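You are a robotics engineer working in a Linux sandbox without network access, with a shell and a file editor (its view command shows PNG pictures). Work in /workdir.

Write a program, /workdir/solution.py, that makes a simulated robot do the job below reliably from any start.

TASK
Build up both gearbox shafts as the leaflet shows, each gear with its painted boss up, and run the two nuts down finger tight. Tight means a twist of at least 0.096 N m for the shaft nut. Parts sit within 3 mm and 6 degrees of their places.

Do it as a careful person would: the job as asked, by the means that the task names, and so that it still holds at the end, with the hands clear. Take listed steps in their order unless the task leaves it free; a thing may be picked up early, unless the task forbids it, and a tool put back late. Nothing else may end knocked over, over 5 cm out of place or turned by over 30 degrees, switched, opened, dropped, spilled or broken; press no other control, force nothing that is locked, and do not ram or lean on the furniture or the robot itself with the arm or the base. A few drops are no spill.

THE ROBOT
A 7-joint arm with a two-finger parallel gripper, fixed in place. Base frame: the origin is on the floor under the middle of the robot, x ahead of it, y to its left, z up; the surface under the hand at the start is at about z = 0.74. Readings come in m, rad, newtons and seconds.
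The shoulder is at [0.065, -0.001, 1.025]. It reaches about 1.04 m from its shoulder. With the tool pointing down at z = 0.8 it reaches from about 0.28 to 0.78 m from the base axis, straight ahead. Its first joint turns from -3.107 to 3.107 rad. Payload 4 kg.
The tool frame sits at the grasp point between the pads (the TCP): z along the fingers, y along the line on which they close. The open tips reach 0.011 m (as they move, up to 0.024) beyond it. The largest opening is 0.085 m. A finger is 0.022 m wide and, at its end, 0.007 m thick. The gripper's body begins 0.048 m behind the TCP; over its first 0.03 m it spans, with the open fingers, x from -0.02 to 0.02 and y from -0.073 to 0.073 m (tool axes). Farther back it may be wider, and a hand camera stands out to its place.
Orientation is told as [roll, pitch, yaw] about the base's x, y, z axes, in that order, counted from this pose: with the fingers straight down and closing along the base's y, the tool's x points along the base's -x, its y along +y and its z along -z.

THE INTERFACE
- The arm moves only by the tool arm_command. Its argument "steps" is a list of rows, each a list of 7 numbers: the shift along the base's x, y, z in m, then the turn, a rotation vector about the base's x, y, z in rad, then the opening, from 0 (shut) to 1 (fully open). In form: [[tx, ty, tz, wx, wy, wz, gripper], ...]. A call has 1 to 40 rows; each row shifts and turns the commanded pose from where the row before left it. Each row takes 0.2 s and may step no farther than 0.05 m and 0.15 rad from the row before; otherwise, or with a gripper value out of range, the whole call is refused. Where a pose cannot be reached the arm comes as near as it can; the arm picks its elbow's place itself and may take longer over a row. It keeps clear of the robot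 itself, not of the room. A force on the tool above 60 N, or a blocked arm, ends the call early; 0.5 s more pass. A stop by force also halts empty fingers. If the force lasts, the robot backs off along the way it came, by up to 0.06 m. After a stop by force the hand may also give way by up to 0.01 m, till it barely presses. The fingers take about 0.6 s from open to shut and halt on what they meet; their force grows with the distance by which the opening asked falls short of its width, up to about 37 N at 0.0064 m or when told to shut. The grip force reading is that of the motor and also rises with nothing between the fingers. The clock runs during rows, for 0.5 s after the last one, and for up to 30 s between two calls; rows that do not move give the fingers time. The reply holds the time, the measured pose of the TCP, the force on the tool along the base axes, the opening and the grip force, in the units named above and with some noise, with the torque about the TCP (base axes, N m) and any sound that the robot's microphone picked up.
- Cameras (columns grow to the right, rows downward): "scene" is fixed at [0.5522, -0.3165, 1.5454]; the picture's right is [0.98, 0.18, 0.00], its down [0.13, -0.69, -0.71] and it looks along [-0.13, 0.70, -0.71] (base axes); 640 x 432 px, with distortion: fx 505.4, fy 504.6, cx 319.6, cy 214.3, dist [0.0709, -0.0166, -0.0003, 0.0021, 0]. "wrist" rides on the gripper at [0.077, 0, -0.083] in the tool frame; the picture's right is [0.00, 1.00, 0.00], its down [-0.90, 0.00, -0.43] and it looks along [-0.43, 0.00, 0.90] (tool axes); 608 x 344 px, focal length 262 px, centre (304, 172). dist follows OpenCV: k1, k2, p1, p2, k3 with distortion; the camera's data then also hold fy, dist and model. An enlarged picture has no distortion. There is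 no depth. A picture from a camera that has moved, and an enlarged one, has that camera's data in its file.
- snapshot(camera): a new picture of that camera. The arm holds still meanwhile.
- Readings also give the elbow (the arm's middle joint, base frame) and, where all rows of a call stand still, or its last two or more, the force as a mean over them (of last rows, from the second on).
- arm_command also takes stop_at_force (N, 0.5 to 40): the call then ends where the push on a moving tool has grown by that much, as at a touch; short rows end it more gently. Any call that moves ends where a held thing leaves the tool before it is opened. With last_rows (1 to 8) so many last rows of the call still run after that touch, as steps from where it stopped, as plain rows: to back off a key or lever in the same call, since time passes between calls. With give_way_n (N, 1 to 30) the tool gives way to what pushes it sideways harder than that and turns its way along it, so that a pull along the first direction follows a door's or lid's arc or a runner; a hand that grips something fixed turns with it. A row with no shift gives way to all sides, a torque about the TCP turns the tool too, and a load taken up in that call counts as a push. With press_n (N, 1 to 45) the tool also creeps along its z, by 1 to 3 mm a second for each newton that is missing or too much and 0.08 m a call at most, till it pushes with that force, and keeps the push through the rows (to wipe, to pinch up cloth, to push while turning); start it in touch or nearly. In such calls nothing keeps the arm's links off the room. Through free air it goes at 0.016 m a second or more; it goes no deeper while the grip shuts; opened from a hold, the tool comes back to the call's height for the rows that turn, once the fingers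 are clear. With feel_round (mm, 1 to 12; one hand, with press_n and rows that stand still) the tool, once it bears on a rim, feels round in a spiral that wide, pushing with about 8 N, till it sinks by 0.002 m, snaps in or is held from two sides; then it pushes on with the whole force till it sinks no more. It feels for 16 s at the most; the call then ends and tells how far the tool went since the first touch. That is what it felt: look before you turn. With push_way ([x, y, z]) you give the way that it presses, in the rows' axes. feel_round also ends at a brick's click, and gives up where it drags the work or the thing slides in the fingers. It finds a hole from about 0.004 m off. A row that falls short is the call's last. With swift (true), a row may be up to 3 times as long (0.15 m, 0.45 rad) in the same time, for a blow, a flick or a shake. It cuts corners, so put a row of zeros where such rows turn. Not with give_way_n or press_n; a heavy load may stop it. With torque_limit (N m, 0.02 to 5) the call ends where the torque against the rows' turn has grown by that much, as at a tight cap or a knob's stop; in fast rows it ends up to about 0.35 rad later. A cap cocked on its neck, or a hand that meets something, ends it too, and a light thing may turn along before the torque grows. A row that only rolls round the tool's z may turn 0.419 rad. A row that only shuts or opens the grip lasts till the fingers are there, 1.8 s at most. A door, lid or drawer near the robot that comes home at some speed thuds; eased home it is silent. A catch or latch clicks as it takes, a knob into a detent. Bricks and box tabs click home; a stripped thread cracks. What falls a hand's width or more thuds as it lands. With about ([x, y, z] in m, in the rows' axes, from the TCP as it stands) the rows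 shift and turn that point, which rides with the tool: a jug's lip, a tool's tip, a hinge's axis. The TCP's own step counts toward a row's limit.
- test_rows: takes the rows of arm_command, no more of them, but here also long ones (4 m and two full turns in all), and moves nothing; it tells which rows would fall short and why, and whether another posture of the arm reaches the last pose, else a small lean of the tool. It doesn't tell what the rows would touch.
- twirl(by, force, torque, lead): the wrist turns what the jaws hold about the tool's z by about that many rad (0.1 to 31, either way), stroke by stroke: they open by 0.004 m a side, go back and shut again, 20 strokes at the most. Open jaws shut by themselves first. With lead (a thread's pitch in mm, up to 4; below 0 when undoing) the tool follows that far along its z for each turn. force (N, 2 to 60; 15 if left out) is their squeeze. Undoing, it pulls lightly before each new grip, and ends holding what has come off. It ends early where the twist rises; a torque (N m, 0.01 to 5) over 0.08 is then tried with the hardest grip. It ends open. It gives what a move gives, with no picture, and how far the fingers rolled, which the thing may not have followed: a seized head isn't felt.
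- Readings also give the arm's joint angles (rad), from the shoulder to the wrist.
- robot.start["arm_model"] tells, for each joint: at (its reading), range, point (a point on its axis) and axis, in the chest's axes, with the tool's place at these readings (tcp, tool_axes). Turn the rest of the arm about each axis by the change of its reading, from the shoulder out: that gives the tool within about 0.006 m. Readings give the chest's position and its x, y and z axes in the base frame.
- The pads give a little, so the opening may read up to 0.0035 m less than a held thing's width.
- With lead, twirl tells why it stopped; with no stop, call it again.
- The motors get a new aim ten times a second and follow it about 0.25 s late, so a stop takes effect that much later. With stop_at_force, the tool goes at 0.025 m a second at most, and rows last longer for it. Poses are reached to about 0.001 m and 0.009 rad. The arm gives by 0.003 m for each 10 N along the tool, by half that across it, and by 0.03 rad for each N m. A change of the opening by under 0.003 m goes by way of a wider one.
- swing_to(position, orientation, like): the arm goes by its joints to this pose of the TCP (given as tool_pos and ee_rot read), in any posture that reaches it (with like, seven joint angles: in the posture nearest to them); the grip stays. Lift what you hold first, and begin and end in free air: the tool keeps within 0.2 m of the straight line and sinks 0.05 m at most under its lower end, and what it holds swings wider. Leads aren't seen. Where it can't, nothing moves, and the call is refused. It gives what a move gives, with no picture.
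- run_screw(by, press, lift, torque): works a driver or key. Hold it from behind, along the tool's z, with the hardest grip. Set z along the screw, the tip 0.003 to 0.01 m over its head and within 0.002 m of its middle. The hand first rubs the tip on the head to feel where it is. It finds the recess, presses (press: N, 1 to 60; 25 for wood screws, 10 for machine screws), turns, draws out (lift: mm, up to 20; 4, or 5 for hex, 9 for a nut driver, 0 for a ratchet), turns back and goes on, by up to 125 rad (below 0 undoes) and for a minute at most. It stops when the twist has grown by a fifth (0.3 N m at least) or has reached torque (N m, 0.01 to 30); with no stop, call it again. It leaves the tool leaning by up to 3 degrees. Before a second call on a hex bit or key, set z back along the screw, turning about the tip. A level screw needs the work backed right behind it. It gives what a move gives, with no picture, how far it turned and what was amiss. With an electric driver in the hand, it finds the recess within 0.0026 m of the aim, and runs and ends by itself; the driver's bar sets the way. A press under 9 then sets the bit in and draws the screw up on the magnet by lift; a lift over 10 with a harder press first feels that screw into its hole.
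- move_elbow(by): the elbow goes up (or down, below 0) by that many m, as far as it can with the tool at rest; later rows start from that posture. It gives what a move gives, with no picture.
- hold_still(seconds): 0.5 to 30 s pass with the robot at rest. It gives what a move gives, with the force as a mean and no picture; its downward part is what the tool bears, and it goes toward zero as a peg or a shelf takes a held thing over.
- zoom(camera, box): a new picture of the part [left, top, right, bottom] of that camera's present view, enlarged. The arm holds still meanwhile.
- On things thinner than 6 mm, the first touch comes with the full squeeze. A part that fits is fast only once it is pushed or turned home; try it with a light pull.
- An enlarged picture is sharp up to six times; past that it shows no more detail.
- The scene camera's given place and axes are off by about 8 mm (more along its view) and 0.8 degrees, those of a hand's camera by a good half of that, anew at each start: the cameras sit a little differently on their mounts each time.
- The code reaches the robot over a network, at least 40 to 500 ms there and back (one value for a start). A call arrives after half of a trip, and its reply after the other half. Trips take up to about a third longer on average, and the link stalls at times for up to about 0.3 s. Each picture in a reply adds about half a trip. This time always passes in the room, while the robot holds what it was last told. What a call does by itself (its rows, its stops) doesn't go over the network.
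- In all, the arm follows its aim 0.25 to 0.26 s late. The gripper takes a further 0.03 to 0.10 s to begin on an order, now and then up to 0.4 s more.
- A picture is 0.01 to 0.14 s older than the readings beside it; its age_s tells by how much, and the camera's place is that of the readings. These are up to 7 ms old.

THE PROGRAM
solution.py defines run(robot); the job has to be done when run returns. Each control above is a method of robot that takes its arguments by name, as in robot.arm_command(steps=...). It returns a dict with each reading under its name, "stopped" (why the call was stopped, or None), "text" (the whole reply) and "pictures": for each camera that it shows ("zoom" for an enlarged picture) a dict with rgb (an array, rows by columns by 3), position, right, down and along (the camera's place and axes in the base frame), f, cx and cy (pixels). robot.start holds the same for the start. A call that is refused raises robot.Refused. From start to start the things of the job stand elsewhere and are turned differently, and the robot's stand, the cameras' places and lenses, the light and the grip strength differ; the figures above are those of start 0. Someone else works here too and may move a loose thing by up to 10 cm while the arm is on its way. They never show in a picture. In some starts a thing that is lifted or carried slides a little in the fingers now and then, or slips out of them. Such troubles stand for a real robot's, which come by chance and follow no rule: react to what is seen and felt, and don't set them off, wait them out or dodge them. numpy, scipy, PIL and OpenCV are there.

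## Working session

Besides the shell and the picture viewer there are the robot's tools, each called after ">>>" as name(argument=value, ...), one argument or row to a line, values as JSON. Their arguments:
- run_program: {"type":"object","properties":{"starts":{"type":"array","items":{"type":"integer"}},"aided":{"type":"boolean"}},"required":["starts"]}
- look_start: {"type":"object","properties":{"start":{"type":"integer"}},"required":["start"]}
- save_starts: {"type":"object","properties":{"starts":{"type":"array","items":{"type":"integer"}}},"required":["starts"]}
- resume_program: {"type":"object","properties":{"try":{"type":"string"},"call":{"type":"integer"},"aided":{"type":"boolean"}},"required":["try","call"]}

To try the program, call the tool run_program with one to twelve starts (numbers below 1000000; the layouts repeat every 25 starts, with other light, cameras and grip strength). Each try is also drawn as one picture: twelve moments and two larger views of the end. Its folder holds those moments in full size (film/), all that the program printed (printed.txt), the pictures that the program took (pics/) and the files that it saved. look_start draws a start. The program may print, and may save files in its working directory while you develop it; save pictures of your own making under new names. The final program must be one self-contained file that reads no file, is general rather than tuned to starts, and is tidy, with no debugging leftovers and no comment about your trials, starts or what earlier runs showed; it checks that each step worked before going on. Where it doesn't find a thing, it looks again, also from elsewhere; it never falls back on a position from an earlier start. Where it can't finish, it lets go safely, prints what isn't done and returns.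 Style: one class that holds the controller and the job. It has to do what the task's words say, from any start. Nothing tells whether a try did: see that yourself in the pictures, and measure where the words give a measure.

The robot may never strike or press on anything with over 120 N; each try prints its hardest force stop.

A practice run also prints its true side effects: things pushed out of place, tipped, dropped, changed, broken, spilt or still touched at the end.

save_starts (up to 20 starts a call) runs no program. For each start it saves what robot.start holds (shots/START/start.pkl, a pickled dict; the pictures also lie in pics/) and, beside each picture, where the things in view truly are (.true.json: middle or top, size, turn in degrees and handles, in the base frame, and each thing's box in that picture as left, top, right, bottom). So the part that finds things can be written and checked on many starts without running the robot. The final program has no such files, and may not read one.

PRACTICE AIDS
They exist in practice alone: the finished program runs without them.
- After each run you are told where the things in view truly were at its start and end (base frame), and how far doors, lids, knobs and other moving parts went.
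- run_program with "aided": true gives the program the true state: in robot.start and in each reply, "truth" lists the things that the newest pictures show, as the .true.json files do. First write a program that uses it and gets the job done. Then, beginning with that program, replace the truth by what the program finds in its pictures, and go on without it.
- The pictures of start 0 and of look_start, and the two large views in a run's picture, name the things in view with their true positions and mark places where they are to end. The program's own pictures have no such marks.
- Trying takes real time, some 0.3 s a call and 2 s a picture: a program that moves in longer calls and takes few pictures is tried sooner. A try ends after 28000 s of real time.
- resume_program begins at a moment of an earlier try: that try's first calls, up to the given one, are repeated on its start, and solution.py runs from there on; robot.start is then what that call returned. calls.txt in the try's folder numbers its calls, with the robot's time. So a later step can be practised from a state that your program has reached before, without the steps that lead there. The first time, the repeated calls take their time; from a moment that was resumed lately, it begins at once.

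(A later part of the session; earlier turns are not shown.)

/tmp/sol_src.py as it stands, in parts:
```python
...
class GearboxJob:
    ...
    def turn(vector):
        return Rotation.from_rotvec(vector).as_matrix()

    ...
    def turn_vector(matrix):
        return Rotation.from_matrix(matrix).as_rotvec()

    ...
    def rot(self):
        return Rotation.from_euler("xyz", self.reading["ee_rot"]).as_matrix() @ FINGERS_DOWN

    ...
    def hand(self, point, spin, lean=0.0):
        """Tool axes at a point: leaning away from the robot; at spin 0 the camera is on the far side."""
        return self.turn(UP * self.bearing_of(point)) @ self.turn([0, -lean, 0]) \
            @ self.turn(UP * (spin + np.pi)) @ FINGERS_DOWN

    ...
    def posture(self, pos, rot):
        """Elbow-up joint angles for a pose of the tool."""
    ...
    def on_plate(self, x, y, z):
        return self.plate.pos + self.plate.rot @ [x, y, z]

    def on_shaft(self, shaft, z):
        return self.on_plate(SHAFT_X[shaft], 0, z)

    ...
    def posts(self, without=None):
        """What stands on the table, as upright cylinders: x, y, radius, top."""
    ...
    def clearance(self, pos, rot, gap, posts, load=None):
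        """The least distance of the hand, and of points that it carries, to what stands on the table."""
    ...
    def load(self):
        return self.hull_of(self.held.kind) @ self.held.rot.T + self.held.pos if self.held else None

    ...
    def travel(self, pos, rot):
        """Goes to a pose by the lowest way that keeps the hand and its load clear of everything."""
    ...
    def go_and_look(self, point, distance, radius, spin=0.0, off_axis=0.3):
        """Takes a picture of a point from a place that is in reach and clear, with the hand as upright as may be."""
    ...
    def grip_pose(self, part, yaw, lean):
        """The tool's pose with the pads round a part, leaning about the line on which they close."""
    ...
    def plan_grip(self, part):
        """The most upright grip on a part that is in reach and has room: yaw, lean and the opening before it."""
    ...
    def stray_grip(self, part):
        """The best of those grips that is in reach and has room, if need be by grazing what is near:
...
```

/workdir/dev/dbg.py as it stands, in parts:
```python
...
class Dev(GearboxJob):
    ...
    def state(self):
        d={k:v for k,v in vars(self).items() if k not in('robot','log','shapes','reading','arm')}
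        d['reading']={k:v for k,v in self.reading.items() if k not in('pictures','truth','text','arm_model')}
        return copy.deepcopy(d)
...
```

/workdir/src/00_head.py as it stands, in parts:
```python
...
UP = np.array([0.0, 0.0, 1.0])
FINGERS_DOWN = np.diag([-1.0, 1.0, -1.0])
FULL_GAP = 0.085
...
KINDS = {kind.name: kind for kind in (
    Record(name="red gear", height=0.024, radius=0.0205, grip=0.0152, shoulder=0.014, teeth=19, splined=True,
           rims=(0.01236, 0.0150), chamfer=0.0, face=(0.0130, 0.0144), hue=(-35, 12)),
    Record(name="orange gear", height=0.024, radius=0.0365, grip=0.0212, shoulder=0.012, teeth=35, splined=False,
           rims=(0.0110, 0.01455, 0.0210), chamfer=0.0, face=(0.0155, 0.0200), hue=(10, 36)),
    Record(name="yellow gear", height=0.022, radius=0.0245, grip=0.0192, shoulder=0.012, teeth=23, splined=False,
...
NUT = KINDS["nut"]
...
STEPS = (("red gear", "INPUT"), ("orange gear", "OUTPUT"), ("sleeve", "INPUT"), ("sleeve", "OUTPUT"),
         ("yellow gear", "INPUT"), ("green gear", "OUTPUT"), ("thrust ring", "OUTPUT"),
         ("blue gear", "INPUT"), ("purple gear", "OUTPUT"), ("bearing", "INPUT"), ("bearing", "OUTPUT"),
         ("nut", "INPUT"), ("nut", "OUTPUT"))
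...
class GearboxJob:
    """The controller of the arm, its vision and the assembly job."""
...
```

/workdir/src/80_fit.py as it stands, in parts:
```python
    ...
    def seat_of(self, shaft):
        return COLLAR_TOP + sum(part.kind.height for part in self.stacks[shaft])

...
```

View /workdir/runs/030_start14/film.png

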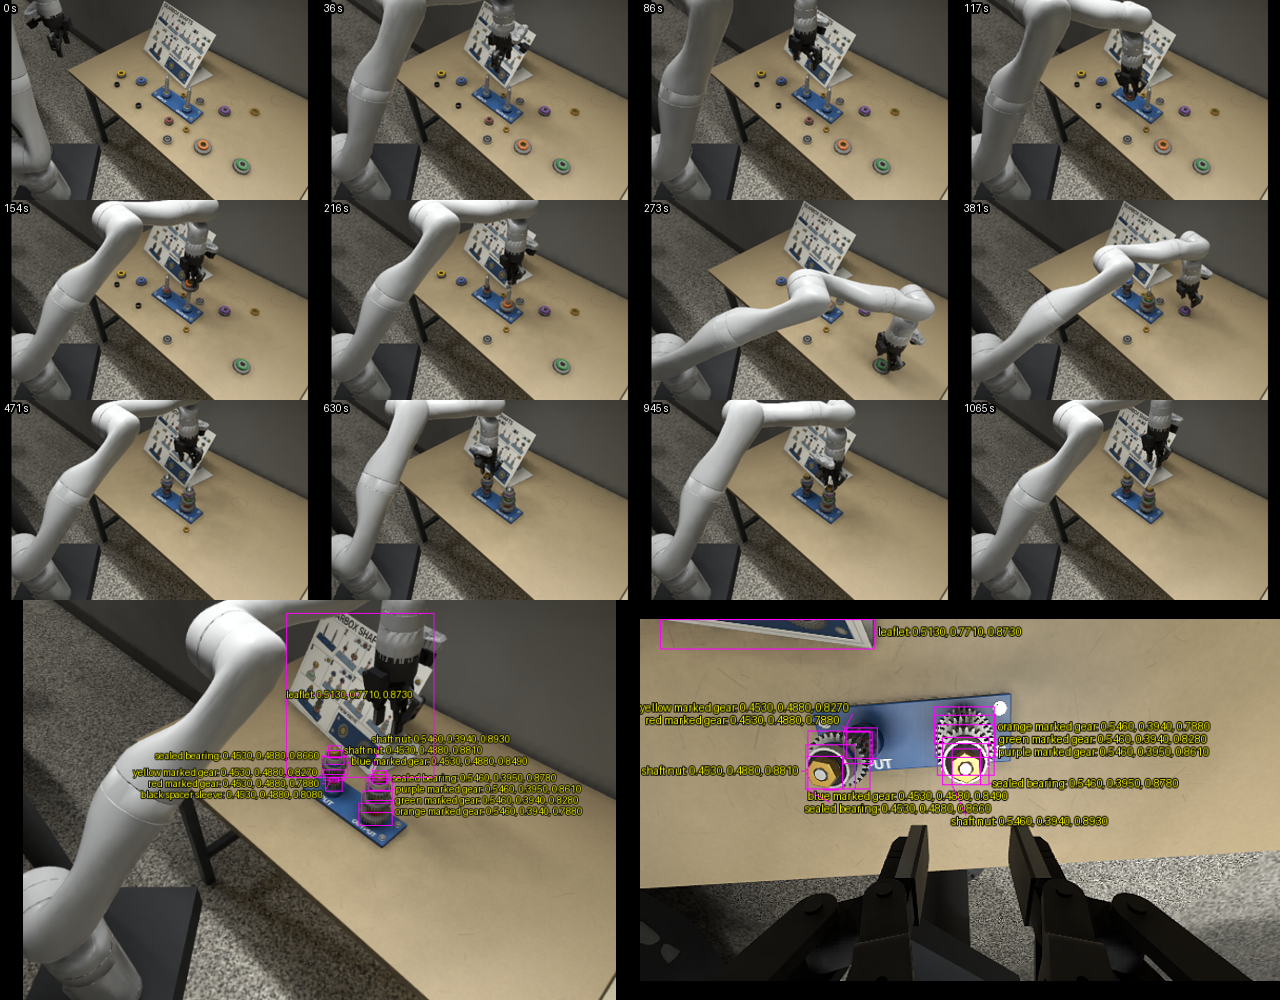

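```bash
cd /workdir && wc -l runs/030_start14/calls.txt && awk '{print substr($0,1,150)}' runs/030_start14/calls.txt | sed -n 255,440p | cut -c1-110 | head -190; ls runs/030_start14/pics | tail -90 | grep png | tr '\n' ' '
```

```text
428 runs/030_start14/calls.txt
255 469.0 s zoom
256 471.0 s arm_command
257 472.1 s arm_command
258 472.3 s zoom
259 474.3 s arm_command
260 475.5 s arm_command
261 475.7 s zoom
262 481.2 s arm_command
263 483.1 s arm_command
264 483.3 s zoom
265 485.4 s arm_command
266 490.5 s arm_command
267 492.6 s arm_command
268 492.9 s zoom
269 495.2 s arm_command
270 500.4 s arm_command
271 502.3 s arm_command
272 502.5 s zoom
273 513.8 s arm_command
274 515.7 s arm_command
275 520.5 s arm_command
276 520.7 s zoom
277 523.5 s arm_command
278 523.7 s zoom
279 525.0 s arm_command
280 526.1 s arm_command
281 527.3 s arm_command
282 529.1 s arm_command
283 530.6 s arm_command
284 532.5 s arm_command
285 534.9 s arm_command
286 540.1 s arm_command
287 540.3 s zoom
288 541.8 s arm_command
289 542.9 s arm_command
290 544.2 s arm_command
291 551.6 s arm_command
292 552.5 s arm_command
293 554.8 s arm_command
294 556.0 s arm_command
295 557.9 s arm_command
296 558.1 s zoom
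297 563.4 s arm_command
298 563.6 s zoom
299 565.0 s arm_command
300 566.2 s arm_command
301 568.0 s arm_command
302 629.8 s twirl
303 631.1 s arm_command
304 632.3 s arm_command
305 635.5 s arm_command
306 637.6 s move_elbow
307 638.8 s arm_command
308 639.0 s zoom
309 641.4 s arm_command
310 641.6 s zoom
311 643.7 s arm_command
312 645.5 s arm_command
313 647.4 s arm_command
314 709.6 s twirl
315 710.9 s arm_command
316 712.1 s arm_command
317 715.3 s arm_command
318 717.3 s move_elbow
319 719.3 s arm_command
320 719.5 s zoom
321 721.8 s arm_command
322 722.0 s zoom
323 723.4 s arm_command
324 725.2 s arm_command
325 740.6 s twirl
326 741.9 s arm_command
327 743.0 s arm_command
328 744.5 s arm_command
329 746.7 s move_elbow
330 748.6 s arm_command
331 748.8 s zoom
332 752.1 s arm_command
333 752.4 s zoom
334 755.0 s arm_command
335 755.2 s zoom
336 759.0 s arm_command
337 759.2 s zoom
338 762.0 s arm_command
339 762.2 s zoom
340 764.6 s arm_command
341 764.9 s zoom
342 766.8 s arm_command
343 767.9 s arm_command
344 768.1 s zoom
345 770.1 s arm_command
346 771.2 s arm_command
347 771.4 s zoom
348 776.9 s arm_command
349 778.8 s arm_command
350 779.0 s zoom
351 781.1 s arm_command
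352 786.2 s arm_command
353 788.3 s arm_command
354 788.5 s zoom
355 790.8 s arm_command
356 795.9 s arm_command
357 798.1 s arm_command
358 798.3 s zoom
359 806.6 s arm_command
360 811.7 s arm_command
361 813.8 s arm_command
362 816.5 s arm_command
363 818.1 s arm_command
364 821.6 s arm_command
365 823.5 s arm_command
366 826.1 s arm_command
367 828.0 s arm_command
368 829.3 s arm_command
369 830.8 s arm_command
370 832.3 s arm_command
371 834.2 s arm_command
372 836.6 s arm_command
373 836.8 s zoom
374 839.6 s arm_command
375 839.8 s zoom
376 841.2 s arm_command
377 843.0 s arm_command
378 844.6 s arm_command
379 846.5 s arm_command
380 848.9 s arm_command
381 855.0 s arm_command
382 855.3 s zoom
383 856.7 s arm_command
384 857.9 s arm_command
385 859.0 s arm_command
386 860.3 s arm_command
387 867.6 s arm_command
388 868.6 s arm_command
389 870.5 s arm_command
390 871.6 s arm_command
391 873.5 s arm_command
392 873.8 s zoom
393 879.1 s arm_command
394 879.3 s zoom
395 880.6 s arm_command
396 881.7 s arm_command
397 883.5 s arm_command
398 945.4 s twirl
399 946.7 s arm_command
400 947.8 s arm_command
401 950.9 s arm_command
402 953.0 s move_elbow
403 955.0 s arm_command
404 955.2 s zoom
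405 957.5 s arm_command
406 957.7 s zoom
407 959.0 s arm_command
408 960.1 s arm_command
409 961.9 s arm_command
410 1024.1 s twirl
411 1025.4 s arm_command
412 1026.5 s arm_command
413 1029.5 s arm_command
414 1031.6 s move_elbow
415 1032.8 s arm_command
416 1033.0 s zoom
417 1035.7 s arm_command
418 1035.9 s zoom
419 1037.2 s arm_command
420 1039.0 s arm_command
421 1055.0 s twirl
422 1056.3 s arm_command
423 1057.4 s arm_command
424 1058.9 s arm_command
425 1061.2 s move_elbow
426 1062.3 s arm_command
427 1062.6 s zoom
428 1064.8 s arm_command
251_zoom.png 253_zoom.png 255_zoom.png 265_zoom.png 271_zoom.png 273_zoom.png 275_zoom.png 283_zoom.png 290_zoom.png 292_zoom.png 296_zoom.png 299_zoom.png 302_zoom.png 306_zoom.png 311_zoom.png 315_zoom.png 317_zoom.png 327_zoom.png 337_zoom.png 339_zoom.png 350_zoom.png 352_zoom.png 363_zoom.png 365_zoom.png 375_zoom.png 377_zoom.png 379_zoom.png 381_zoom.png 383_zoom.png 385_zoom.png 388_zoom.png 391_zoom.png 394_zoom.png 399_zoom.png 403_zoom.png 419_zoom.png 421_zoom.png 428_zoom.png 438_zoom.png 441_zoom.png 452_zoom.png 454_zoom.png 465_zoom.png 467_zoom.png 476_zoom.png 
```

```bash
cd /workdir && cat dev/mk.sh dev/s1.py dev/off.py; ls dev shots; cat src/40_plate.py | head -40
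```

```text
#!/bin/bash
cd /workdir
if [ -n "$1" ]; then cat src/[0-8]*.py dev/dbg.py dev/$1.py > solution.py; else cat src/*.py | grep -v 'self\.debug(' > solution.py; fi
python3 -m py_compile solution.py
exec(open('/workdir/dev/off.py').read())
import time
np.set_printoptions(suppress=True,linewidth=200,precision=3)
NAMES={'sleeve':'black spacer sleeve','bearing':'sealed bearing','thrust ring':'bronze thrust ring','nut':'shaft nut'}
def tname(k): return NAMES.get(k.name,k.name.replace(' gear',' marked gear'))
def cases(runs=('019_start26','019_start34','019_start35','019_start53')):
    for run in runs:
        j,V,S=load(run); i=0
        while i<len(V)-2:
            if V[i].tag.startswith('stray') and V[i+2].tag==V[i].tag:
                k=KINDS[V[i].tag[6:]]; p=V[i].point
                T=[t for v in V[i:i+3] for t in v.truth if t['name']==tname(k) and np.linalg.norm(np.array(t['centre'][:2])-p[:2])<.015 and t['centre'][2]>.7]
                if T: yield run,i,k,T[-1]
                i+=3
            else: i+=1
_c={}
def setup(run,i):
    if run not in _c: _c.clear(); _c[run]=load(run)
    j,V,S=_c[run]; st=S['states'][V[i].call]
    j.loose=st['loose']; j.stacks=st['stacks']
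    for p in j.loose+sum(j.stacks.values(),[]): p.kind=KINDS.get(p.kind.name,p.kind)
    return j,V
import sys,pickle,glob,types,cv2,numpy as np
src=''.join(open(f).read() for f in sorted(glob.glob('/workdir/src/[0-8]*.py')))
exec(compile(src,'/tmp/sol_src.py','exec')); open('/tmp/sol_src.py','w').write(src)
sys.path.insert(0,'/workdir/dev')
from mont import mont
def load(run):
    run=sorted(glob.glob(f'/workdir/runs/{run}*'),key=len)[0]
    S=pickle.load(open(run+'/state.pkl','rb')); L=pickle.load(open(run+'/log.pkl','rb'))
    j=GearboxJob(types.SimpleNamespace(start=S['start']))
    j.mount=Record(**S['mount'])
    if S['plate']: j.plate=Record(**S['plate']); j.table=j.plate.pos[2]
    for k,v in S.get('extra',{}).items(): setattr(j,k,v)
    V=[]
    for l in L:
        v=j.view_of(l['pic'],*j.camera_at(*l['tool']),l['tool'],l['gap']); v.tag=l['tag']; v.point=l['point']; v.truth=l['truth']; v.held=l.get('held'); v.call=l.get('call'); V.append(v)
    return j,V,S
def draw(j,v,pts,im=None,col=(0,0,255),r=1):
    if im is None: im=v.rgb[...,::-1].copy()
    for u in j.project(v,pts[:,:3]):
        if abs(u).max()<5000: cv2.circle(im,(int(u[0]*16),int(u[1]*16)),int(r*16),col,-1,cv2.LINE_AA,4)
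    return im
dev:
ba0.py
ba1.py
ba2.py
base.py
dbg.py
e1.py
e10.py
e11.py
e12.py
e13.py
e14.py
e15.py
e16.py
e17.py
e18.py
e2.py
e3.py
e4.py
e5.py
e6.py
e7.py
e8.py
e9.py
ed.py
full.py
geo.py
lay.py
leaf.py
m.png
m2.png
mk.sh
mont.py
off.py
ov.py
resume.txt
s1.py
s10.py
s11.py
s12.py
s13.py
s14.py
s15.py
s16.py
s17.py
s18.py
s2.py
s3.py
s4.py
s5.py
s6.py
s7.py
s8.py
s9.py
showlog.py
t1.py
t10.py
t11.py
t12.py
t2.py
t3.py
t4.py
t5.py
t6.py
t7.py
t8.py
t9.py
vis0.py

shots:
0
1
10
11
2
3
4
5
6
7
8
9
    # ------------------------------------------------------------------ the plate and the camera's mount

    def on_plate(self, x, y, z):
        return self.plate.pos + self.plate.rot @ [x, y, z]

    def on_shaft(self, shaft, z):
        return self.on_plate(SHAFT_X[shaft], 0, z)

    def shaft_posts(self):
        """The boss, splines, journal and thread of each shaft, as upright cylinders: x, y, radius, top."""
        return np.array([(*self.on_shaft(shaft, 0)[:2], radius, self.table + height)
                         for shaft, top in SHAFT_TOP.items()
                         for radius, height in ((0.022, COLLAR_TOP - 0.005), (0.010, top - 0.030),
                                                (0.0075, top - 0.017), (0.006, top))])

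    def spot_plate(self, view, middle, half, cell):
        """The blue rectangle of the plate's size in a picture: its score, middle and direction."""
        grid = self.level_grid(middle, half, cell, self.table + PLATE_TOP)
        pixels = self.project(view, grid)
        red, green, blue = np.moveaxis(self.sample(view.smooth, pixels), 2, 0) + 5
        seen = self.inside(view, pixels)
        blueness = ((blue > 1.35 * red) & (green > 1.1 * red) & seen).astype(np.float32)
        bare = ((red > 1.12 * blue) & seen).astype(np.float32)
        kernel = self.level_grid((0, 0), 0.16, cell, 0)
        best = (0.0, None, None)
        for angles in (np.arange(0, 180, 4.0), np.arange(-3, 3.1, 0.5)):
            for yaw in np.radians(angles) + (best[2] or 0.0):
                out = (np.abs(kernel @ self.turn(UP * yaw))[..., :2] - PLATE_HALF).max(2)
                body, rim = (out < 0).astype(np.float32), ((out > 0) & (out < 0.02)).astype(np.float32)
                score = (cv2.filter2D(blueness, -1, body / body.sum() - rim / rim.sum())
                         + cv2.filter2D(bare, -1, rim / rim.sum() - body / body.sum())) / 2
                peak = np.unravel_index(score.argmax(), score.shape)
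                if score[peak] > best[0]:
                    best = (score[peak], grid[peak] - UP * PLATE_TOP, yaw)
        return best

    def find_plate(self):
        """Looks down on the table in one direction after another until the plate shows."""
        for bearing in (0.5, 0.0, 1.0, -0.5, 1.5, -1.0, -1.5):
            self.swing_over(bearing)
```

```bash
cd /workdir && ls runs | tr '\n' ' '; ls runs/025_start29 runs/027_start82; cat dev/dbg.py dev/full.py; cat dev/lay.py; nproc; sed -n 40,148p src/40_plate.py; cat src/45_leaflet.py
```

```text
002_start2 003_start2 004_start2 005_start0 005_start1 006_start1 007_start105 007_start111 007_start131 007_start27 007_start33 007_start53 007_start59 007_start7 007_start79 007_start85 008_start3 009_start3 010_start3 011_start3 012_start3 013_start25 013_start26 014_start50 014_start51 015_start50 016_start28 016_start29 016_start30 016_start31 016_start32 016_start52 017_start52 018_start10 018_start11 018_start8 018_start9 019_start26 019_start34 019_start35 019_start53 020_start54 020_start55 020_start56 020_start57 021_start55 022_start56 023_start53 024_start53 025_start29 025_start58 026_start75 026_start76 026_start77 026_start78 026_start80 026_start81 027_start81 027_start82 028_start81 029_start81 030_start12 030_start13 030_start14 030_start15 030_start16 030_start17 runs/025_start29:
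calls.txt
film
film.png
log.pkl
pics
printed.txt
solution.py
state.pkl
trace.txt

runs/027_start82:
calls.txt
film
film.png
log.pkl
pics
printed.txt
solution.py
state.pkl
trace.txt
import pickle,copy,types,glob
np.set_printoptions(suppress=True,linewidth=200)
class Tap:
    def __init__(self,robot,n=0):
        self._r=robot; self.start=robot.start; self.Refused=robot.Refused; self.n=n; self.f=open('trace.txt','w'); self.states={}; self.job=None
    def __getattr__(self,name):
        def call(**k):
            if self.job: self.states[self.n]=self.job.state()
            self.n+=1
            r=getattr(self._r,name)(**k)
            a={x:y for x,y in k.items() if x not in('steps','like')}
            if 'steps' in k: s=np.array(k['steps']); a['rows']=len(s); a['sum']=(s[:,:6].sum(0)*[1000,1000,1000,1,1,1]).round(2).tolist(); a['g']=round(s[-1,6]*.085,4)
            skip=('tool_pos','ee_rot','joint','elbow','chest','clock','wrist_','finger_','mean force','truth','truly')
            ex=' / '.join(l[:260] for l in r.get('text','').splitlines() if not l.startswith(skip))
            self.f.write(f"{self.n} t={r.get('clock')} [{self.job.tag if self.job else ''}] {name} {a} -> {r.get('tool_pos')} {r.get('ee_rot')} F{r.get('mean force',r.get('wrist_force'))} T{r.get('wrist_torque')} g{r.get('finger_gap')} {r.get('finger_force')} {ex if name not in('zoom','snapshot') else 'pic %d'%len(self.job.log)}\n"); self.f.flush()
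            if 'truth' in r: self.truth=r['truth']
            return r
        return call
class Dev(GearboxJob):
    tag=''
    def __init__(self,robot,run=None,call=0):
        tap=Tap(robot,call); self.log=[]
        if run:
            S=pickle.load(open(f'/workdir/runs/{run}/state.pkl','rb')); tap.start=S['start']
        super().__init__(tap); tap.job=self
        if run:
            st=S['states'][call]
            for k,v in st.items(): setattr(self,k,v)
            for p in self.loose+sum(self.stacks.values(),[])+([self.held] if self.held else []): p.kind=KINDS[p.kind.name]
            if 'tool_pos' in robot.start: self.reading=robot.start
    def debug(self,*a):
        self.robot.f.write('      # '+' '.join(str(x) for x in a)+'\n')
    def assemble(self,kind,shaft):
        self.tag=kind.name+' '+shaft[0]
        return super().assemble(kind,shaft)
    def let_go(self):
        self.debug('LET GO'); return super().let_go()
    def state(self):
        d={k:v for k,v in vars(self).items() if k not in('robot','log','shapes','reading','arm')}
        d['reading']={k:v for k,v in self.reading.items() if k not in('pictures','truth','text','arm_model')}
        return copy.deepcopy(d)
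    def look(self,point=None,radius=None):
        v=super().look(point,radius)
        self.log.append(dict(tag=self.tag,pic=dict(rgb=v.rgb,f=v.f,cx=v.centre[0]+.5,cy=v.centre[1]+.5),tool=v.tool,gap=v.gap,point=point,truth=getattr(self.robot,'__dict__').get('truth'),held=copy.deepcopy(self.held),call=self.robot.n))
        return v
    def save(self):
        st={k:v for k,v in self.robot.start.items()}
        self.robot.states[self.robot.n]=self.state()
        pickle.dump(dict(start=st,mount=vars(self.mount),plate=vars(self.plate) if self.plate else None,extra=dict(leaflet=self.leaflet,white=self.white),states=self.robot.states),open('state.pkl','wb'))
        pickle.dump(self.log,open('log.pkl','wb'))
def run(robot):
    j=Dev(robot)
    try: j.run()
    finally:
        print('clock',j.reading.get('clock'),'calls',j.robot.n); j.save()
import sys,pickle,json,cv2
sys.path.insert(0,'/workdir/dev')
from base import *
from mont import mont
ims=[]
for s in range(12):
    d=pickle.load(open(f'shots/{s}/start.pkl','rb'))
    T={}
    for c in ('scene','wrist'):
        for th in json.load(open(f'/workdir/shots/{s}/pics/000_{c}.true.json'))['things']: T[tuple(th['centre'])]=th
    P=np.array(list(T)); sz=np.array([max(t['size'][:2])/2 for t in T.values()])
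    r=np.hypot(P[:,0]-0.06,P[:,1]); D=np.linalg.norm(P[:,None,:2]-P[None,:,:2],axis=2)-sz[:,None]-sz[None]+np.eye(len(P))
    print(s,'r',r.min().round(3),np.sort(r)[-3:].round(3),'az',np.arctan2(P[:,1],P[:,0]-.06).min().round(2),np.arctan2(P[:,1],P[:,0]-.06).max().round(2),'gap',D.min().round(3),P[:,2].min(), max(t['tilt'] for t in T.values()))
    pic=d['pictures']['scene']
    X,Y=np.meshgrid(np.arange(-0.2,1.1,0.0025),np.arange(1.0,-0.4,-0.0025))
    Q=np.stack([X,Y,np.full_like(X,0.745)],-1)-pic['position']
    z=Q@pic['along']; x=Q@pic['right']/z; y=Q@pic['down']/z; r2=x*x+y*y; k=pic['dist']; f=1+k[0]*r2+k[1]*r2*r2
    u=pic['cx']+pic['f']*x*f; v=pic['cy']+pic['fy']*y*f; u[(r2>1.5)|(z<0)]=-5
    im=cv2.remap(pic['rgb'][...,::-1].copy(),u.astype('f4'),v.astype('f4'),cv2.INTER_LINEAR)
    for p in P: cv2.circle(im,(int((p[0]+0.2)/0.0025),int((1-p[1])/0.0025)),2,(255,0,255),-1)
    cv2.circle(im,(int(0.26/0.0025),400),int(0.73/0.0025),(0,255,0),1)
    ims.append(im)
cv2.imwrite('dev/m.png',mont(ims,4,0.9))
2
            self.swing_over(bearing)
            score, middle, yaw = self.spot_plate(self.look(), self.pos, 0.45, 0.004)
            if score > 0.5:
                if np.cross(middle - self.arm.points[0], [np.cos(yaw), np.sin(yaw), 0])[2] > 0:
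                    yaw += np.pi
                self.plate = Record(pos=middle, rot=self.turn(UP * yaw))
                return
        raise Setback("the plate with the shafts was not found")

    def plate_outline(self):
        corners = np.array([[x * PLATE_HALF[0], y * PLATE_HALF[1], PLATE_TOP]
                            for x, y in ((-1, -1), (1, -1), (1, 1), (-1, 1))])
        collars = [self.circle(0.0154, COLLAR_TOP, 32, x) for x in SHAFT_X.values()]
        washers = [self.circle(0.0088, PLATE_TOP + 0.002, 16, x, y) for x in (-0.115, 0.115) for y in (-0.028, 0.028)]
        return corners, np.vstack([self.polygon(corners, 0.006), *collars, *washers])

    def adjust(self, sightings):
        """Fits the camera's mount and the plate's pose to (view, plate points, pixels, normals, sigma)."""
        start_mount, start_plate = self.mount, self.plate

        def unpack(x):
            return (Record(pos=start_mount.pos + x[:3], rot=self.turn(x[3:6]) @ start_mount.rot),
                    Record(pos=start_plate.pos + x[6:9], rot=self.turn(UP * x[9]) @ start_plate.rot))

        def misses(x):
            mount, plate = unpack(x)
            rows = [x[:3] / 0.005, x[3:6] / 0.01, np.full(100, (plate.pos[2] - TABLE_GUESS) / 0.0005)]
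            for view, points, pixels, normal, sigma in sightings:
                view.eye, view.axes = self.camera_at(*view.tool, mount)
                rows.append(((self.project(view, points @ plate.rot.T + plate.pos) - pixels) * normal).sum(1) / sigma)
            return np.concatenate(rows)

        fit = least_squares(misses, np.zeros(10), loss="soft_l1", x_scale=1e-3)
        miss = np.median(np.abs(misses(fit.x)[106:]))
        self.mount, self.plate = unpack(fit.x)
        self.table = self.plate.pos[2]
        return miss

    def aim_camera(self, point, rot, distance, off_axis=0.42):
        """The tool's place from which the camera sees a point that far off, above the fingertips."""
        return point - rot @ (self.mount.pos + distance * np.array([-np.sin(off_axis), 0, np.cos(off_axis)]))

    def spot_tip(self, view, shaft):
        """Where the flat end of a shaft shows in a picture, at its known height; None if it does not."""
        tip = self.on_shaft(shaft, SHAFT_TOP[shaft])
        rim = self.circle(TIP_RADIUS, 0, 40)
        shifts = self.level_grid((0, 0), 0.0024, 0.00012, 0).reshape(-1, 3)
        scale = view.f / np.linalg.norm(tip - view.eye)
        score = self.agreement(view, self.edge_field(view.smooth, 0.00008 * scale, 1.5),
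                               self.placed(rim, tip, np.eye(3)), shifts)
        if score.max() < 0.3:
            return None
        tip = tip + shifts[score.argmax()]
        for window in (0.0004, 0.0002):
            outline = self.placed(rim, tip, np.eye(3))
            pixels, normal, found = self.edges(view, outline, window)
            fit = least_squares(lambda x: ((self.project(view, outline[:, :3] + [*x, 0]) - pixels) * normal).sum(1)
                                * found, np.zeros(2), loss="cauchy", x_scale=1e-4)
            tip = tip + [*fit.x, 0]
        return tip

    def calibrate(self):
        """Looks at the plate from all round, and so learns where it is and how the camera sits."""
        corners, outline = self.plate_outline()
        wide, rough, tips = [], [], []
        for x, spin, lean in ((0.05, 0.0, 0.45), (0, 1.3, 0.1), (-0.06, 2.6, 0.0),
                              (0.06, -2.6, 0.4), (0, -1.3, 0.1), (-0.05, 0.0, 0.0)):
            middle = self.on_plate(0, 0, 0.02)
            rot = self.hand(middle, spin, lean)
            self.move(self.aim_camera(self.on_plate(x, 0, 0.02), rot, 0.36, 0.3), rot)
            view = self.look(middle, 0.14)
            score, at, yaw = self.spot_plate(view, middle, 0.2, 0.0025)
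            if score > 0.4:
                yaw = self.wrap(yaw - self.turn_vector(self.plate.rot)[2], np.pi)
                pixels = self.project(view, corners @ (self.turn(UP * yaw) @ self.plate.rot).T + at)
                rough += [(view, corners, pixels, np.array(normal), 0.5) for normal in ((1, 0), (0, 1))]
                wide.append(view)
        if len(wide) < 4:
            raise Setback("the plate could not be seen from enough sides")

        def refine(window):
            sightings = list(tips)
            for view in wide:
                world = self.placed(outline, self.plate.pos, self.plate.rot)
                pixels, normal, found = self.edges(view, world, window)
                found &= self.in_sight(view.eye, world[:, :3], self.shaft_posts(), 0.002)
                sightings.append((view, outline[found, :3], pixels[found], normal[found], 0.8))
            return self.adjust(sightings)

        self.adjust(rough)
        for window in (0.004, 0.0025, 0.0015):
            refine(window)
        for spin in (0.0, 2.1, -2.1):
            for shaft in SHAFT_X:
                tip = self.on_shaft(shaft, SHAFT_TOP[shaft])
                rot = self.hand(tip, spin)
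                self.move(self.aim_camera(tip, rot, 0.14, 0.25), rot)
                view = self.look(tip, 0.015)
                seen = self.spot_tip(view, shaft)
                if seen is not None:
                    point = np.tile([SHAFT_X[shaft], 0, SHAFT_TOP[shaft]], (30, 1))
                    tips.append((view, point, self.project(view, seen), np.tile(np.eye(2), (15, 1)), 2.5))
        if len(tips) < 4:
            raise Setback("the shafts' ends are not where the plate has them")
        for window in (0.0015, 0.001):
            miss = refine(window)
        if miss > 1.5:
            raise Setback("the pictures of the plate do not agree")

    # ------------------------------------------------------------------ the leaflet

    @staticmethod
    def leaflet_points(shares):
        """Points of the card in its own frame, from shares of its width and height."""
        slope = np.array([0, np.sin(LEAFLET_LEAN), np.cos(LEAFLET_LEAN)])
        return np.array([[(x - 0.5) * LEAFLET_SIZE[0], 0, LEAFLET_FOOT] + y * LEAFLET_SIZE[1] * slope
                         for x, y in shares])

    def spot_leaflet(self, view, middle):
        """The pose of the card's lower edge that best explains a picture, and how well it does."""
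        outline = self.polygon(self.leaflet_points(((0, 0), (1, 0), (1, 1), (0, 1))), 0.03)
        best = (0.0, np.array([*middle[:2], self.table]), self.turn_vector(self.plate.rot)[2])
        for half, cell, span, step, blur in ((0.35, 0.007, 0.6, 0.05, 1.7), (0.03, 0.0015, 0.1, 0.008, 0.5)):
            field, shifts = self.edge_field(view.smooth, blur), self.level_grid((0, 0), half, cell, 0).reshape(-1, 3)
            (_, pos, start), best = best, (0.0, *best[1:])
            for yaw in start + np.arange(-span, span, step):
                score = self.agreement(view, field, self.placed(outline, pos, self.turn(UP * yaw)), shifts)
                if score.max() > best[0]:
                    best = (score.max(), pos + shifts[score.argmax()], yaw)
        return best

    def find_leaflet(self):
        """The card is in the hand's way behind the plate, and its paper tells what white looks like."""
        for x in (-0.1, 0.2, -0.3):
            middle = self.on_plate(x, 0.3, 0.1)
            rot = self.hand(middle, 0.0, 1.0)
            self.move(self.aim_camera(middle, rot, 0.6, 0.3), rot)
            if self.take_leaflet(self.look(), middle):
                return
        raise Setback("the leaflet was not found")

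    def take_leaflet(self, view, middle):
        score, pos, yaw = self.spot_leaflet(view, middle)
        if score > 0.75:
            self.leaflet = Record(pos=pos, rot=self.turn(UP * yaw))
            blank = self.leaflet_points([(x, y) for x in np.linspace(0.72, 0.95, 8) for y in (0.91, 0.94)])
            paper = self.sample(view.smooth, self.project(view, blank @ self.leaflet.rot.T + pos))
            self.white = np.median(paper / paper.mean(axis=1, keepdims=True), axis=0)
        return score > 0.75
```

>>> save_starts(
  starts=[12,13,14,15,16,17],
)

```text
shots/12: start.pkl, pics/000_scene.true.json, pics/000_wrist.true.json
shots/13: start.pkl, pics/000_scene.true.json, pics/000_wrist.true.json
shots/14: start.pkl, pics/000_scene.true.json, pics/000_wrist.true.json
shots/15: start.pkl, pics/000_scene.true.json, pics/000_wrist.true.json
shots/16: start.pkl, pics/000_scene.true.json, pics/000_wrist.true.json
shots/17: start.pkl, pics/000_scene.true.json, pics/000_wrist.true.json
```

```bash
cd /workdir && python3 - <<'E'
import json
print(json.dumps(json.load(open('shots/3/pics/000_scene.true.json')))[:1800])
E
cat dev/ed.py
```

```text
{"time_s": 0.0, "things": [{"name": "red marked gear", "centre": [0.462, -0.028, 0.752], "size": [0.041, 0.041, 0.024], "yaw": 45.0, "tilt": 0, "foot_top_z": [0.74, 0.764], "box": [348, 262, 369, 284]}, {"name": "black spacer sleeve", "centre": [0.69, 0.227, 0.748], "size": [0.028, 0.028, 0.016], "yaw": -21.0, "tilt": 0, "foot_top_z": [0.74, 0.756], "box": [175, 299, 192, 316]}, {"name": "yellow marked gear", "centre": [0.615, 0.229, 0.751], "size": [0.049, 0.049, 0.022], "yaw": -112.0, "tilt": 0, "foot_top_z": [0.74, 0.762], "box": [198, 313, 227, 341]}, {"name": "blue marked gear", "centre": [0.453, 0.242, 0.751], "size":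 [0.059, 0.059, 0.022], "yaw": -177.0, "tilt": 0, "foot_top_z": [0.74, 0.762], "box": [263, 359, 300, 397]}, {"name": "sealed bearing", "centre": [0.559, 0.309, 0.746], "size": [0.042, 0.042, 0.013], "yaw": 179.0, "tilt": 0, "foot_top_z": [0.74, 0.753], "box": [192, 363, 219, 390]}, {"name": "orange marked gear", "centre": [0.663, -0.242, 0.752], "size": [0.073, 0.073, 0.024], "yaw": -98.0, "tilt": 0, "foot_top_z": [0.74, 0.764], "box": [320, 175, 345, 198]}, {"name": "black spacer sleeve", "centre": [0.483, 0.125, 0.748], "size": [0.028, 0.028, 0.016], "yaw": -6.0, "tilt": 0, "foot_top_z": [0.74, 0.756], "box": [299, 311, 315, 329]}, {"name": "green marked gear", "centre": [0.764, -0.308, 0.752], "size": [0.065, 0.065, 0.024], "yaw": 86.0, "tilt": 0, "foot_top_z": [0.74, 0.764], "box": [299, 149, 324, 169]}, {"name": "bronze thrust ring", "centre": [0.709, -0.411, 0.745], "size": [0.04, 0.04, 0.01], "yaw": 130.0, "tilt": 0, "foot_top_z": [0.74, 0.75], "box": [342, 143, 353, 154]}, {"name": "purple marked gear", "centre": [0.474, -0.414, 0.751], "size": [0.055, 0.055, 0.022], "yaw": 169.0, "tilt": 0, "foot_top_z": [0.74, 0.762], "box": [420, 167, 444,
def sub(p,a,b,n=1):
    s=open(p).read(); assert s.count(a)>=1,(p,a); open(p,'w').write(s.replace(a,b) if n==0 else s.replace(a,b,n))
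def between(p,a,b,new):
    s=open(p).read(); i=s.index(a); k=s.index(b,i) if b else len(s); open(p,'w').write(s[:i]+new+s[k:])
```

```bash
cd /workdir && cat > dev/r1.py <<'E'
exec(open('/workdir/dev/s1.py').read())
import json
def things(s):
    T={}
    for c in ('scene','wrist'):
        for th in json.load(open(f'/workdir/shots/{s}/pics/000_{c}.true.json'))['things']: T[(th['name'],tuple(np.round(th['centre'],2)))]=th
    return list(T.values())
if __name__=='__main__':
    for t in things(14): print(t['name'],t['centre'],t['yaw'],t['size'])
    print(set(t['name'] for s in range(18) for t in things(s)))
E
python3 dev/r1.py
```

```text
red marked gear [0.461, 0.33, 0.752] 47.0 [0.041, 0.041, 0.024]
black spacer sleeve [0.195, 0.571, 0.748] -92.0 [0.028, 0.028, 0.016]
yellow marked gear [0.21, 0.648, 0.751] 45.0 [0.049, 0.049, 0.022]
blue marked gear [0.321, 0.596, 0.751] 17.0 [0.059, 0.059, 0.022]
sealed bearing [0.615, 0.454, 0.746] 153.0 [0.042, 0.042, 0.013]
orange marked gear [0.597, 0.199, 0.752] 14.0 [0.073, 0.073, 0.024]
black spacer sleeve [0.317, 0.423, 0.748] -67.0 [0.028, 0.028, 0.016]
green marked gear [0.734, 0.115, 0.752] -27.0 [0.065, 0.065, 0.024]
bronze thrust ring [0.86, 0.39, 0.745] -22.0 [0.04, 0.04, 0.01]
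purple marked gear [0.722, 0.39, 0.751] -75.0 [0.055, 0.055, 0.022]
sealed bearing [0.451, 0.231, 0.746] -135.0 [0.042, 0.042, 0.013]
shaft nut [0.535, 0.284, 0.747] -155.0 [0.024, 0.028, 0.014]
shaft nut [0.536, 0.493, 0.747] 117.0 [0.024, 0.028, 0.014]
{'green marked gear', 'shaft nut', 'blue marked gear', 'sealed bearing', 'orange marked gear', 'red marked gear', 'purple marked gear', 'yellow marked gear', 'bronze thrust ring', 'black spacer sleeve'}
```

```bash
cd /workdir && cat > dev/r2.py <<'E'
exec(open('/workdir/dev/r1.py').read().split("if __name__")[0])
import os
L={}
for d in sorted(glob.glob('/workdir/runs/0*')):
    if os.path.exists(d+'/state.pkl'):
        s=int(d.split('start')[1])%25
        try: S=pickle.load(open(d+'/state.pkl','rb'))
        except Exception as e: continue
        if S.get('plate') and S.get('extra',{}).get('leaflet') is not None: L[s]=dict(start=S['start'],plate=S['plate'],leaflet=S['extra']['leaflet'])
for s,l in sorted(L.items()):
    P=l['plate']; lf=l['leaflet']
    print(s,P['pos'].round(3),np.degrees(GearboxJob.turn_vector(P['rot'])[2]).round(),'leaf',((lf.pos-P['pos'])@P['rot']).round(3),np.degrees(GearboxJob.turn_vector(P['rot'].T@lf.rot)[2]).round())
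    near=[(t['name'],((np.array(t['centre'])-P['pos'])@P['rot']).round(3)[:2]) for t in things(s)]
    print('    ',[(n,p) for n,p in near if abs(p[0])<.17 and abs(p[1])<.1])
pickle.dump(L,open('/workdir/dev/layouts.pkl','wb'))
E
python3 dev/r2.py
```

```text
0 [0.429 0.37  0.74 ] -45.0 leaf [-0.319  0.146  0.   ] -1.0
     [('bronze thrust ring', array([-0.017,  0.081])), ('shaft nut', array([-0.111,  0.078]))]
1 [0.393 0.406 0.74 ] -45.0 leaf [-0.211  0.217  0.   ] 1.0
     [('shaft nut', array([-0.055,  0.096]))]
2 [0.565 0.309 0.74 ] -90.0 leaf [-0.273  0.171  0.   ] 10.0
     [('sealed bearing', array([-0.107,  0.087])), ('bronze thrust ring', array([ 0.07 , -0.097]))]
3 [ 0.615 -0.041  0.74 ] -90.0 leaf [-0.163  0.179  0.   ] 4.0
     []
4 [0.499 0.3   0.74 ] -45.0 leaf [-0.161  0.225  0.   ] -2.0
     []
5 [0.464 0.406 0.74 ] -45.0 leaf [-0.21   0.202  0.   ] -1.0
     [('black spacer sleeve', array([0.044, 0.085])), ('purple marked gear', array([0.168, 0.075])), ('sealed bearing', array([ 0.03 , -0.081]))]
6 [0.393 0.406 0.74 ] -45.0 leaf [-0.161  0.201  0.   ] -6.0
     [('blue marked gear', array([-0.048, -0.097])), ('purple marked gear', array([ 0.063, -0.095]))]
7 [0.615 0.059 0.74 ] -90.0 leaf [-0.308  0.186  0.   ] -9.0
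     [('red marked gear', array([-0.143,  0.094])), ('black spacer sleeve', array([-0.034,  0.099]))]
8 [0.57 0.3  0.74] -45.0 leaf [-0.183  0.225  0.   ] -0.0
     [('shaft nut', array([ 0.098, -0.094]))]
9 [0.464 0.335 0.74 ] -45.0 leaf [-0.149  0.216  0.   ] 13.0
     [('black spacer sleeve', array([-0.095,  0.083])), ('shaft nut', array([ 0.112, -0.081]))]
10 [0.615 0.059 0.74 ] -90.0 leaf [-0.278  0.208  0.   ] -4.0
     [('blue marked gear', array([-0.024,  0.083]))]
11 [0.605 0.194 0.74 ] -45.0 leaf [-0.235  0.205  0.   ] 1.0
     [('black spacer sleeve', array([0.04 , 0.087]))]
```

```bash
cd /workdir && cat > dev/r3.py <<'E'
exec(open('/workdir/dev/r1.py').read().split("if __name__")[0])
LAY=pickle.load(open('/workdir/dev/layouts.pkl','rb'))
class Mock(GearboxJob):
    def debug(self,*a):
        if self.verbose: print('#',*a)
    verbose=False
    def place(self,pos,rot):
        self.reading={'tool_pos':list(pos),'ee_rot':list(Rotation.from_matrix(rot@FINGERS_DOWN).as_euler('xyz')),'finger_gap':self.gap,'joint angles':list(self.posture(pos,rot))}
        self.aim=(self.pos,self.rot)
    def move(self,pos,rot=None,**k):
        self.place(pos,self.rot if rot is None else rot)
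    def settle(self,pos,rot): self.move(pos,rot)
    def look(self,*a): return None
def job(s,step):
    l=LAY[s if s in LAY else 0]
    j=Mock(types.SimpleNamespace(start=l['start'])); j.plate=Record(**l['plate']); j.leaflet=l['leaflet']
    if s==14:
        j.plate=Record(pos=np.array([.4995,.441,.74]),rot=j.turn(UP*np.radians(-45.3))); j.leaflet=Record(pos=np.array([.513,.771,.74])-j.plate.rot[:,1]*.08-[0,0,0],rot=j.plate.rot)
    j.table=.74
    for name,shaft in STEPS[:step]:
        k=KINDS[name]; j.stacks[shaft].append(Record(kind=k,pos=j.on_shaft(shaft,j.seat_of(shaft)+k.height),rot=np.eye(3)))
    p=j.on_plate(0,0,.3); j.place(p,j.hand(p,0))
    return j
E
cat > dev/r4.py <<'E'
exec(open('/workdir/dev/r3.py').read())
j=job(14,11); j.verbose=True
print(((np.array([.536,.493,.74])-j.plate.pos)@j.plate.rot))
for yaw in range(0,60,10):
    part=Record(kind=NUT,pos=np.array([.536,.493,.754]),rot=j.turn(UP*np.radians(yaw))); j.loose=[part]
    try: print(yaw,j.plan_grip(part))
    except Setback as e: print(yaw,e)
    j.loose=[]
    t=time.time()
    try:
        j.go_and_look(part.pos,.31,.13)
        pos,rot,back,j.gap=j.stray_grip(part); print(time.time()-t)
        j.travel(pos + back * (0.03 + NUT.radius), rot)
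    except Setback as e: print(e)
E
python3 dev/r4.py
```

```text
[-0.011  0.063  0.   ]
0 the nut cannot be reached
# grip 0.002 0.03 lean 0.1 slant 0.1
0.12602591514587402
10 the nut cannot be reached
# grip 0.002 0.03 lean 0.1 slant 0.1
0.1355116367340088
20 (np.float64(4.014257279586958), np.float64(0.0), 0.038)
# grip 0.002 0.03 lean 0.1 slant 0.1
0.1357278823852539
30 the nut cannot be reached
# grip 0.002 0.03 lean 0.1 slant 0.1
0.1340930461883545
40 the nut cannot be reached
# grip 0.002 0.03 lean 0.1 slant 0.1
0.137559175491333
50 the nut cannot be reached
# grip 0.002 0.03 lean 0.1 slant 0.1
0.13913297653198242
```

```bash
cd /workdir && cat > dev/r5.py <<'E'
exec(open('/workdir/dev/r3.py').read())
rng=np.random.default_rng(0)
def trial(j,kind,x,y):
    part=Record(kind=kind,pos=j.on_plate(x,y,kind.height),rot=j.turn(UP*rng.uniform(0,6.28))); j.loose=[part]
    j.gap=FULL_GAP; j.held=None; p=j.on_plate(0,0,.3); j.place(p,j.hand(p,0))
    try: j.go_and_look(part.pos,.31,.13)
    except Setback as e: return 'L'
    try: plan=j.plan_grip(part)
    except Setback: plan=None
    if plan:
        yaw,lean,j.gap=plan; pos,rot=j.grip_pose(part,yaw,lean)
        try: j.travel(pos+UP*.05,rot)
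        except Setback: return 'T'
        j.loose=[]
        if min(j.clearance(pos+UP*h,rot,j.gap,j.posts()) for h in np.arange(0,.05,.005))<0.0005: return 'D'
        j.place(pos,rot); j.held=Record(kind=kind,pos=j.rot.T@(part.pos-j.pos),rot=j.rot.T@part.rot)
        j.gap=2*kind.grip
        if min(j.clearance(pos+UP*h,rot,j.gap,j.posts(),j.load()) for h in np.arange(0.005,.05,.005))<0.0005: return 'U'
        j.place(pos+UP*.05,rot)
        try: j.travel(j.on_plate(0,0,.22),rot)
        except Setback: return 'W'
        return '.' if abs(lean)<.01 else str(int(abs(lean)*10+.5))
    j.loose=[]
    try: pos,rot,back,j.gap=j.stray_grip(part)
    except Setback: return 'X'
    try: j.travel(pos+back*(0.03+kind.radius),rot)
    except Setback: return 't'
    return 's'
for arg in sys.argv[1:]:
    s,step=map(int,arg.split(','))
    j=job(s,step); kind=KINDS[STEPS[step][0]]; print('layout',s,kind.name,step)
    r=kind.radius+.002
    for y in (.045+r+np.array([.07,.05,.035,.02,.01,0])).tolist()+[.025,0,-.025]+(-.045-r-np.array([0,.01,.02,.035,.05,.07])).tolist():
        row=''
        for x in np.arange(-.2,.201,.02):
            row+=' #' if abs(x)<.13+r-1e-4 and abs(y)<.045+r-1e-4 else ' '+trial(j,kind,x,y)
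        print(f'{y:6.3f}',row,flush=True)
E
export OMP_NUM_THREADS=1 OPENBLAS_NUM_THREADS=1; (timeout 560 python3 dev/r5.py 14,12 14,10 14,8 > /tmp/a.txt 2>&1 &  timeout 560 python3 dev/r5.py 3,12 3,10 3,8 > /tmp/b.txt 2>&1; wait); paste /tmp/a.txt /tmp/b.txt
```

```text
layout 14 nut 12	layout 3 nut 12
 0.131  8 s 3 5 7 s s s 3 s 2 3 2 2 2 2 2 2 3 3 3	 0.131  2 2 . . . 1 1 . . . . . . . . . . 1 1 1 1
 0.111  2 2 2 2 2 2 2 1 2 2 2 1 1 1 2 2 2 2 2 2 2	 0.111  . . . . . . . . . . . . . . . . . . . . 1
 0.096  2 2 1 1 2 1 s 1 1 1 1 1 1 1 1 1 1 1 1 2 2	 0.096  . . . . . . . . . . . . . . . . . . . . .
 0.081  1 1 1 1 1 s s s W W . . s s s s s 1 1 1 1	 0.081  . . . . 1 . 2 2 2 . . 1 . 2 2 1 . . . . .
 0.071  1 1 1 1 s s s t t s s 3 s s s s s . 1 1 1	 0.071  . . . . 2 2 2 s 2 1 2 2 s t s s 2 . . . .
 0.061  1 1 . . s s s X s s s s X X X s s . . . 1	 0.061  . . . 1 . s s s s s s s s s s s s 1 . . .
 0.025  . . 1 # # # # # # # # # # # # # # # 1 . .	 0.025  . . 1 # # # # # # # # # # # # # # # . . .
 0.000  . . 1 # # # # # # # # # # # # # # # 1 . .	 0.000  . . 2 # # # # # # # # # # # # # # # . . .
-0.025  . . . # # # # # # # # # # # # # # # 1 . .	-0.025  . . 1 # # # # # # # # # # # # # # # . . .
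-0.061  . . . 1 s s s s s s s s s s s s 1 1 . . .	-0.061  . . . 2 . s s s s s s s s s s s s . . . .
-0.071  . . . . 2 2 2 3 s 3 2 s s 3 3 7 2 . . . .	-0.071  . . . . 1 2 1 s . . 2 3 s 8 8 2 . . . . .
-0.081  . . . . 1 . 2 1 . . 2 1 2 . 2 1 . . . . .	-0.081  . . . . 1 2 1 2 2 . . 2 . 4 3 . 1 . . . .
-0.096  . . . . . . . . . . . . . . . . . . . . .	-0.096  . . . . . . 2 2 . . . . . 2 1 . . . . . .
-0.111  . . . . . . . . . . . . . . . . . . . . .	-0.111  . . . . . . . . . . . . . . . . . . . . .
-0.131  . . . . . . . . . . . . . . . . . . . . .	-0.131  . . . . . . . . . . . . . . . . . . . . .
layout 14 bearing 10	layout 3 bearing 10
 0.138  U U U U U s s s s U U 3 3 2 2 2 2 3 3 3 3	 0.138  3 3 3 . . . . . . . . . . . . . 1 1 1 1 1
 0.118  2 2 2 2 2 2 2 2 2 2 2 2 2 2 2 2 2 2 2 2 2	 0.118  . . . . . . . . . . . . . . . . . . . 1 1
 0.103  2 2 2 2 1 1 1 1 1 1 1 1 1 1 1 1 1 1 2 2 2	 0.103  . . . . . . . . . . . . . . . . . . . . .
 0.088  2 1 1 1 1 1 1 1 1 1 1 1 1 1 1 1 1 1 1 1 1	 0.088  . . . . . . . . . . . . 1 . . . . . . . .
 0.078  1 1 1 1 1 1 W W W W . W s . W W 1 1 1 1 1	 0.078  . . . . . 2 2 2 . . . . 2 . . . . . . . .
 0.068  1 1 1 . W W s s s . . s X X s s W . . 1 1	 0.068  . . . . . . s s s 2 . 2 t s s 1 . . . . .
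 0.025  . . 1 # # # # # # # # # # # # # # # . . .	 0.025  . . 1 # # # # # # # # # # # # # # # . . .
 0.000  . . 1 # # # # # # # # # # # # # # # 1 . .	 0.000  . . 1 # # # # # # # # # # # # # # # 1 . .
-0.025  . . 1 # # # # # # # # # # # # # # # . . .	-0.025  . . 1 # # # # # # # # # # # # # # # . . .
-0.068  . . . . . . s s s . . s s s s s 2 . . . .	-0.068  . . . . . . s s s . . s s s s s . . . . .
-0.078  . . . . . . . 3 . . . . 2 3 . 2 . . . . .	-0.078  . . . . . . . 2 . . . . 2 3 3 2 . . . . .
-0.088  . . . . . . . . . . . . . . . 1 . . . . .	-0.088  . . . . . . . . . . . . . . . 1 . . . . .
-0.103  . . . . . . . . . . . . . . . . . . . . .	-0.103  . . . . . . . . . . . . . . . . . . . . .
-0.118  . . . . . . . . . . . . . . . . . . . . .	-0.118  . . . . . . . . . . . . . . . . . . . . .
-0.138  . . . . . . . . . . . . . . . . . . . . .	-0.138  . . . . . . . . . . . . . . . . . . . . .
layout 14 purple gear 8	layout 3 purple gear 8
 0.145  U U U U U s s s s U U U 3 3 3 3 3 3 3 3 3	 0.145  U U U U U U U . . . . . . 1 1 1 1 1 1 1 2
 0.124  U U U U U U U U U U U 2 2 2 2 2 2 2 2 2 3	 0.124  . . . . . . . . . . . . . . . . . . 1 1 1
 0.110  2 2 2 2 2 2 2 2 1 1 1 1 1 1 1 2 2 2 2 2 2	 0.110  . . . . . . . . . . . . . . . . . . . . 1
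 0.095  2 2 1 1 1 1 1 1 1 1 1 1 1 1 1 1 1 1 1 2 2	 0.095  . . . . . . . . . . . . . . . . . . . . .
 0.084  1 1 1 1 1 1 1 1 1 1 1 1 1 1 1 1 1 1 1 1 1	 0.084  . . . . . 1 1 1 . . . . . . . . . . . . .
 0.074  1 1 1 1 1 W W W W . . . . . W . 1 1 1 1 1	 0.074  . . . . . . W W 2 . . . 1 1 1 1 . . . . .
 0.025  . . 1 # # # # # # # # # # # # # # # . . .	 0.025  . . 1 # # # # # # # # # # # # # # # . . .
 0.000  . . 1 # # # # # # # # # # # # # # # . . .	 0.000  . . 1 # # # # # # # # # # # # # # # . . .
-0.025  . . 1 # # # # # # # # # # # # # # # . . .	-0.025  . . 1 # # # # # # # # # # # # # # # . . .
-0.074  . . . . . . 2 2 . . . 1 . . 1 1 1 . . . .	-0.074  . . . . . . 2 2 . . . 1 . . 1 1 . . . . .
-0.084  . . . . . 1 . 1 . . . . . . . 1 . . . . .	-0.084  . . . . . 1 . 1 . . . . . . 1 1 . . . . .
-0.095  . . . . . . . . . . . . . . . . . . . . .	-0.095  . . . . . . . . . . . . . . . . . . . . .
-0.110  . . . . . . . . . . . . . . . . . . . . .	-0.110  . . . . . . . . . . . . . . . . . . . . .
-0.124  . . . . . . . . . . . . . . . . . . . . .	-0.124  . . . . . . . . . . . . . . . . . . . . .
-0.145  . . . . . . . . . . . . . . . . . . . . .	-0.145  . . . . . . . . . . . . . . . . . . . . .
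```

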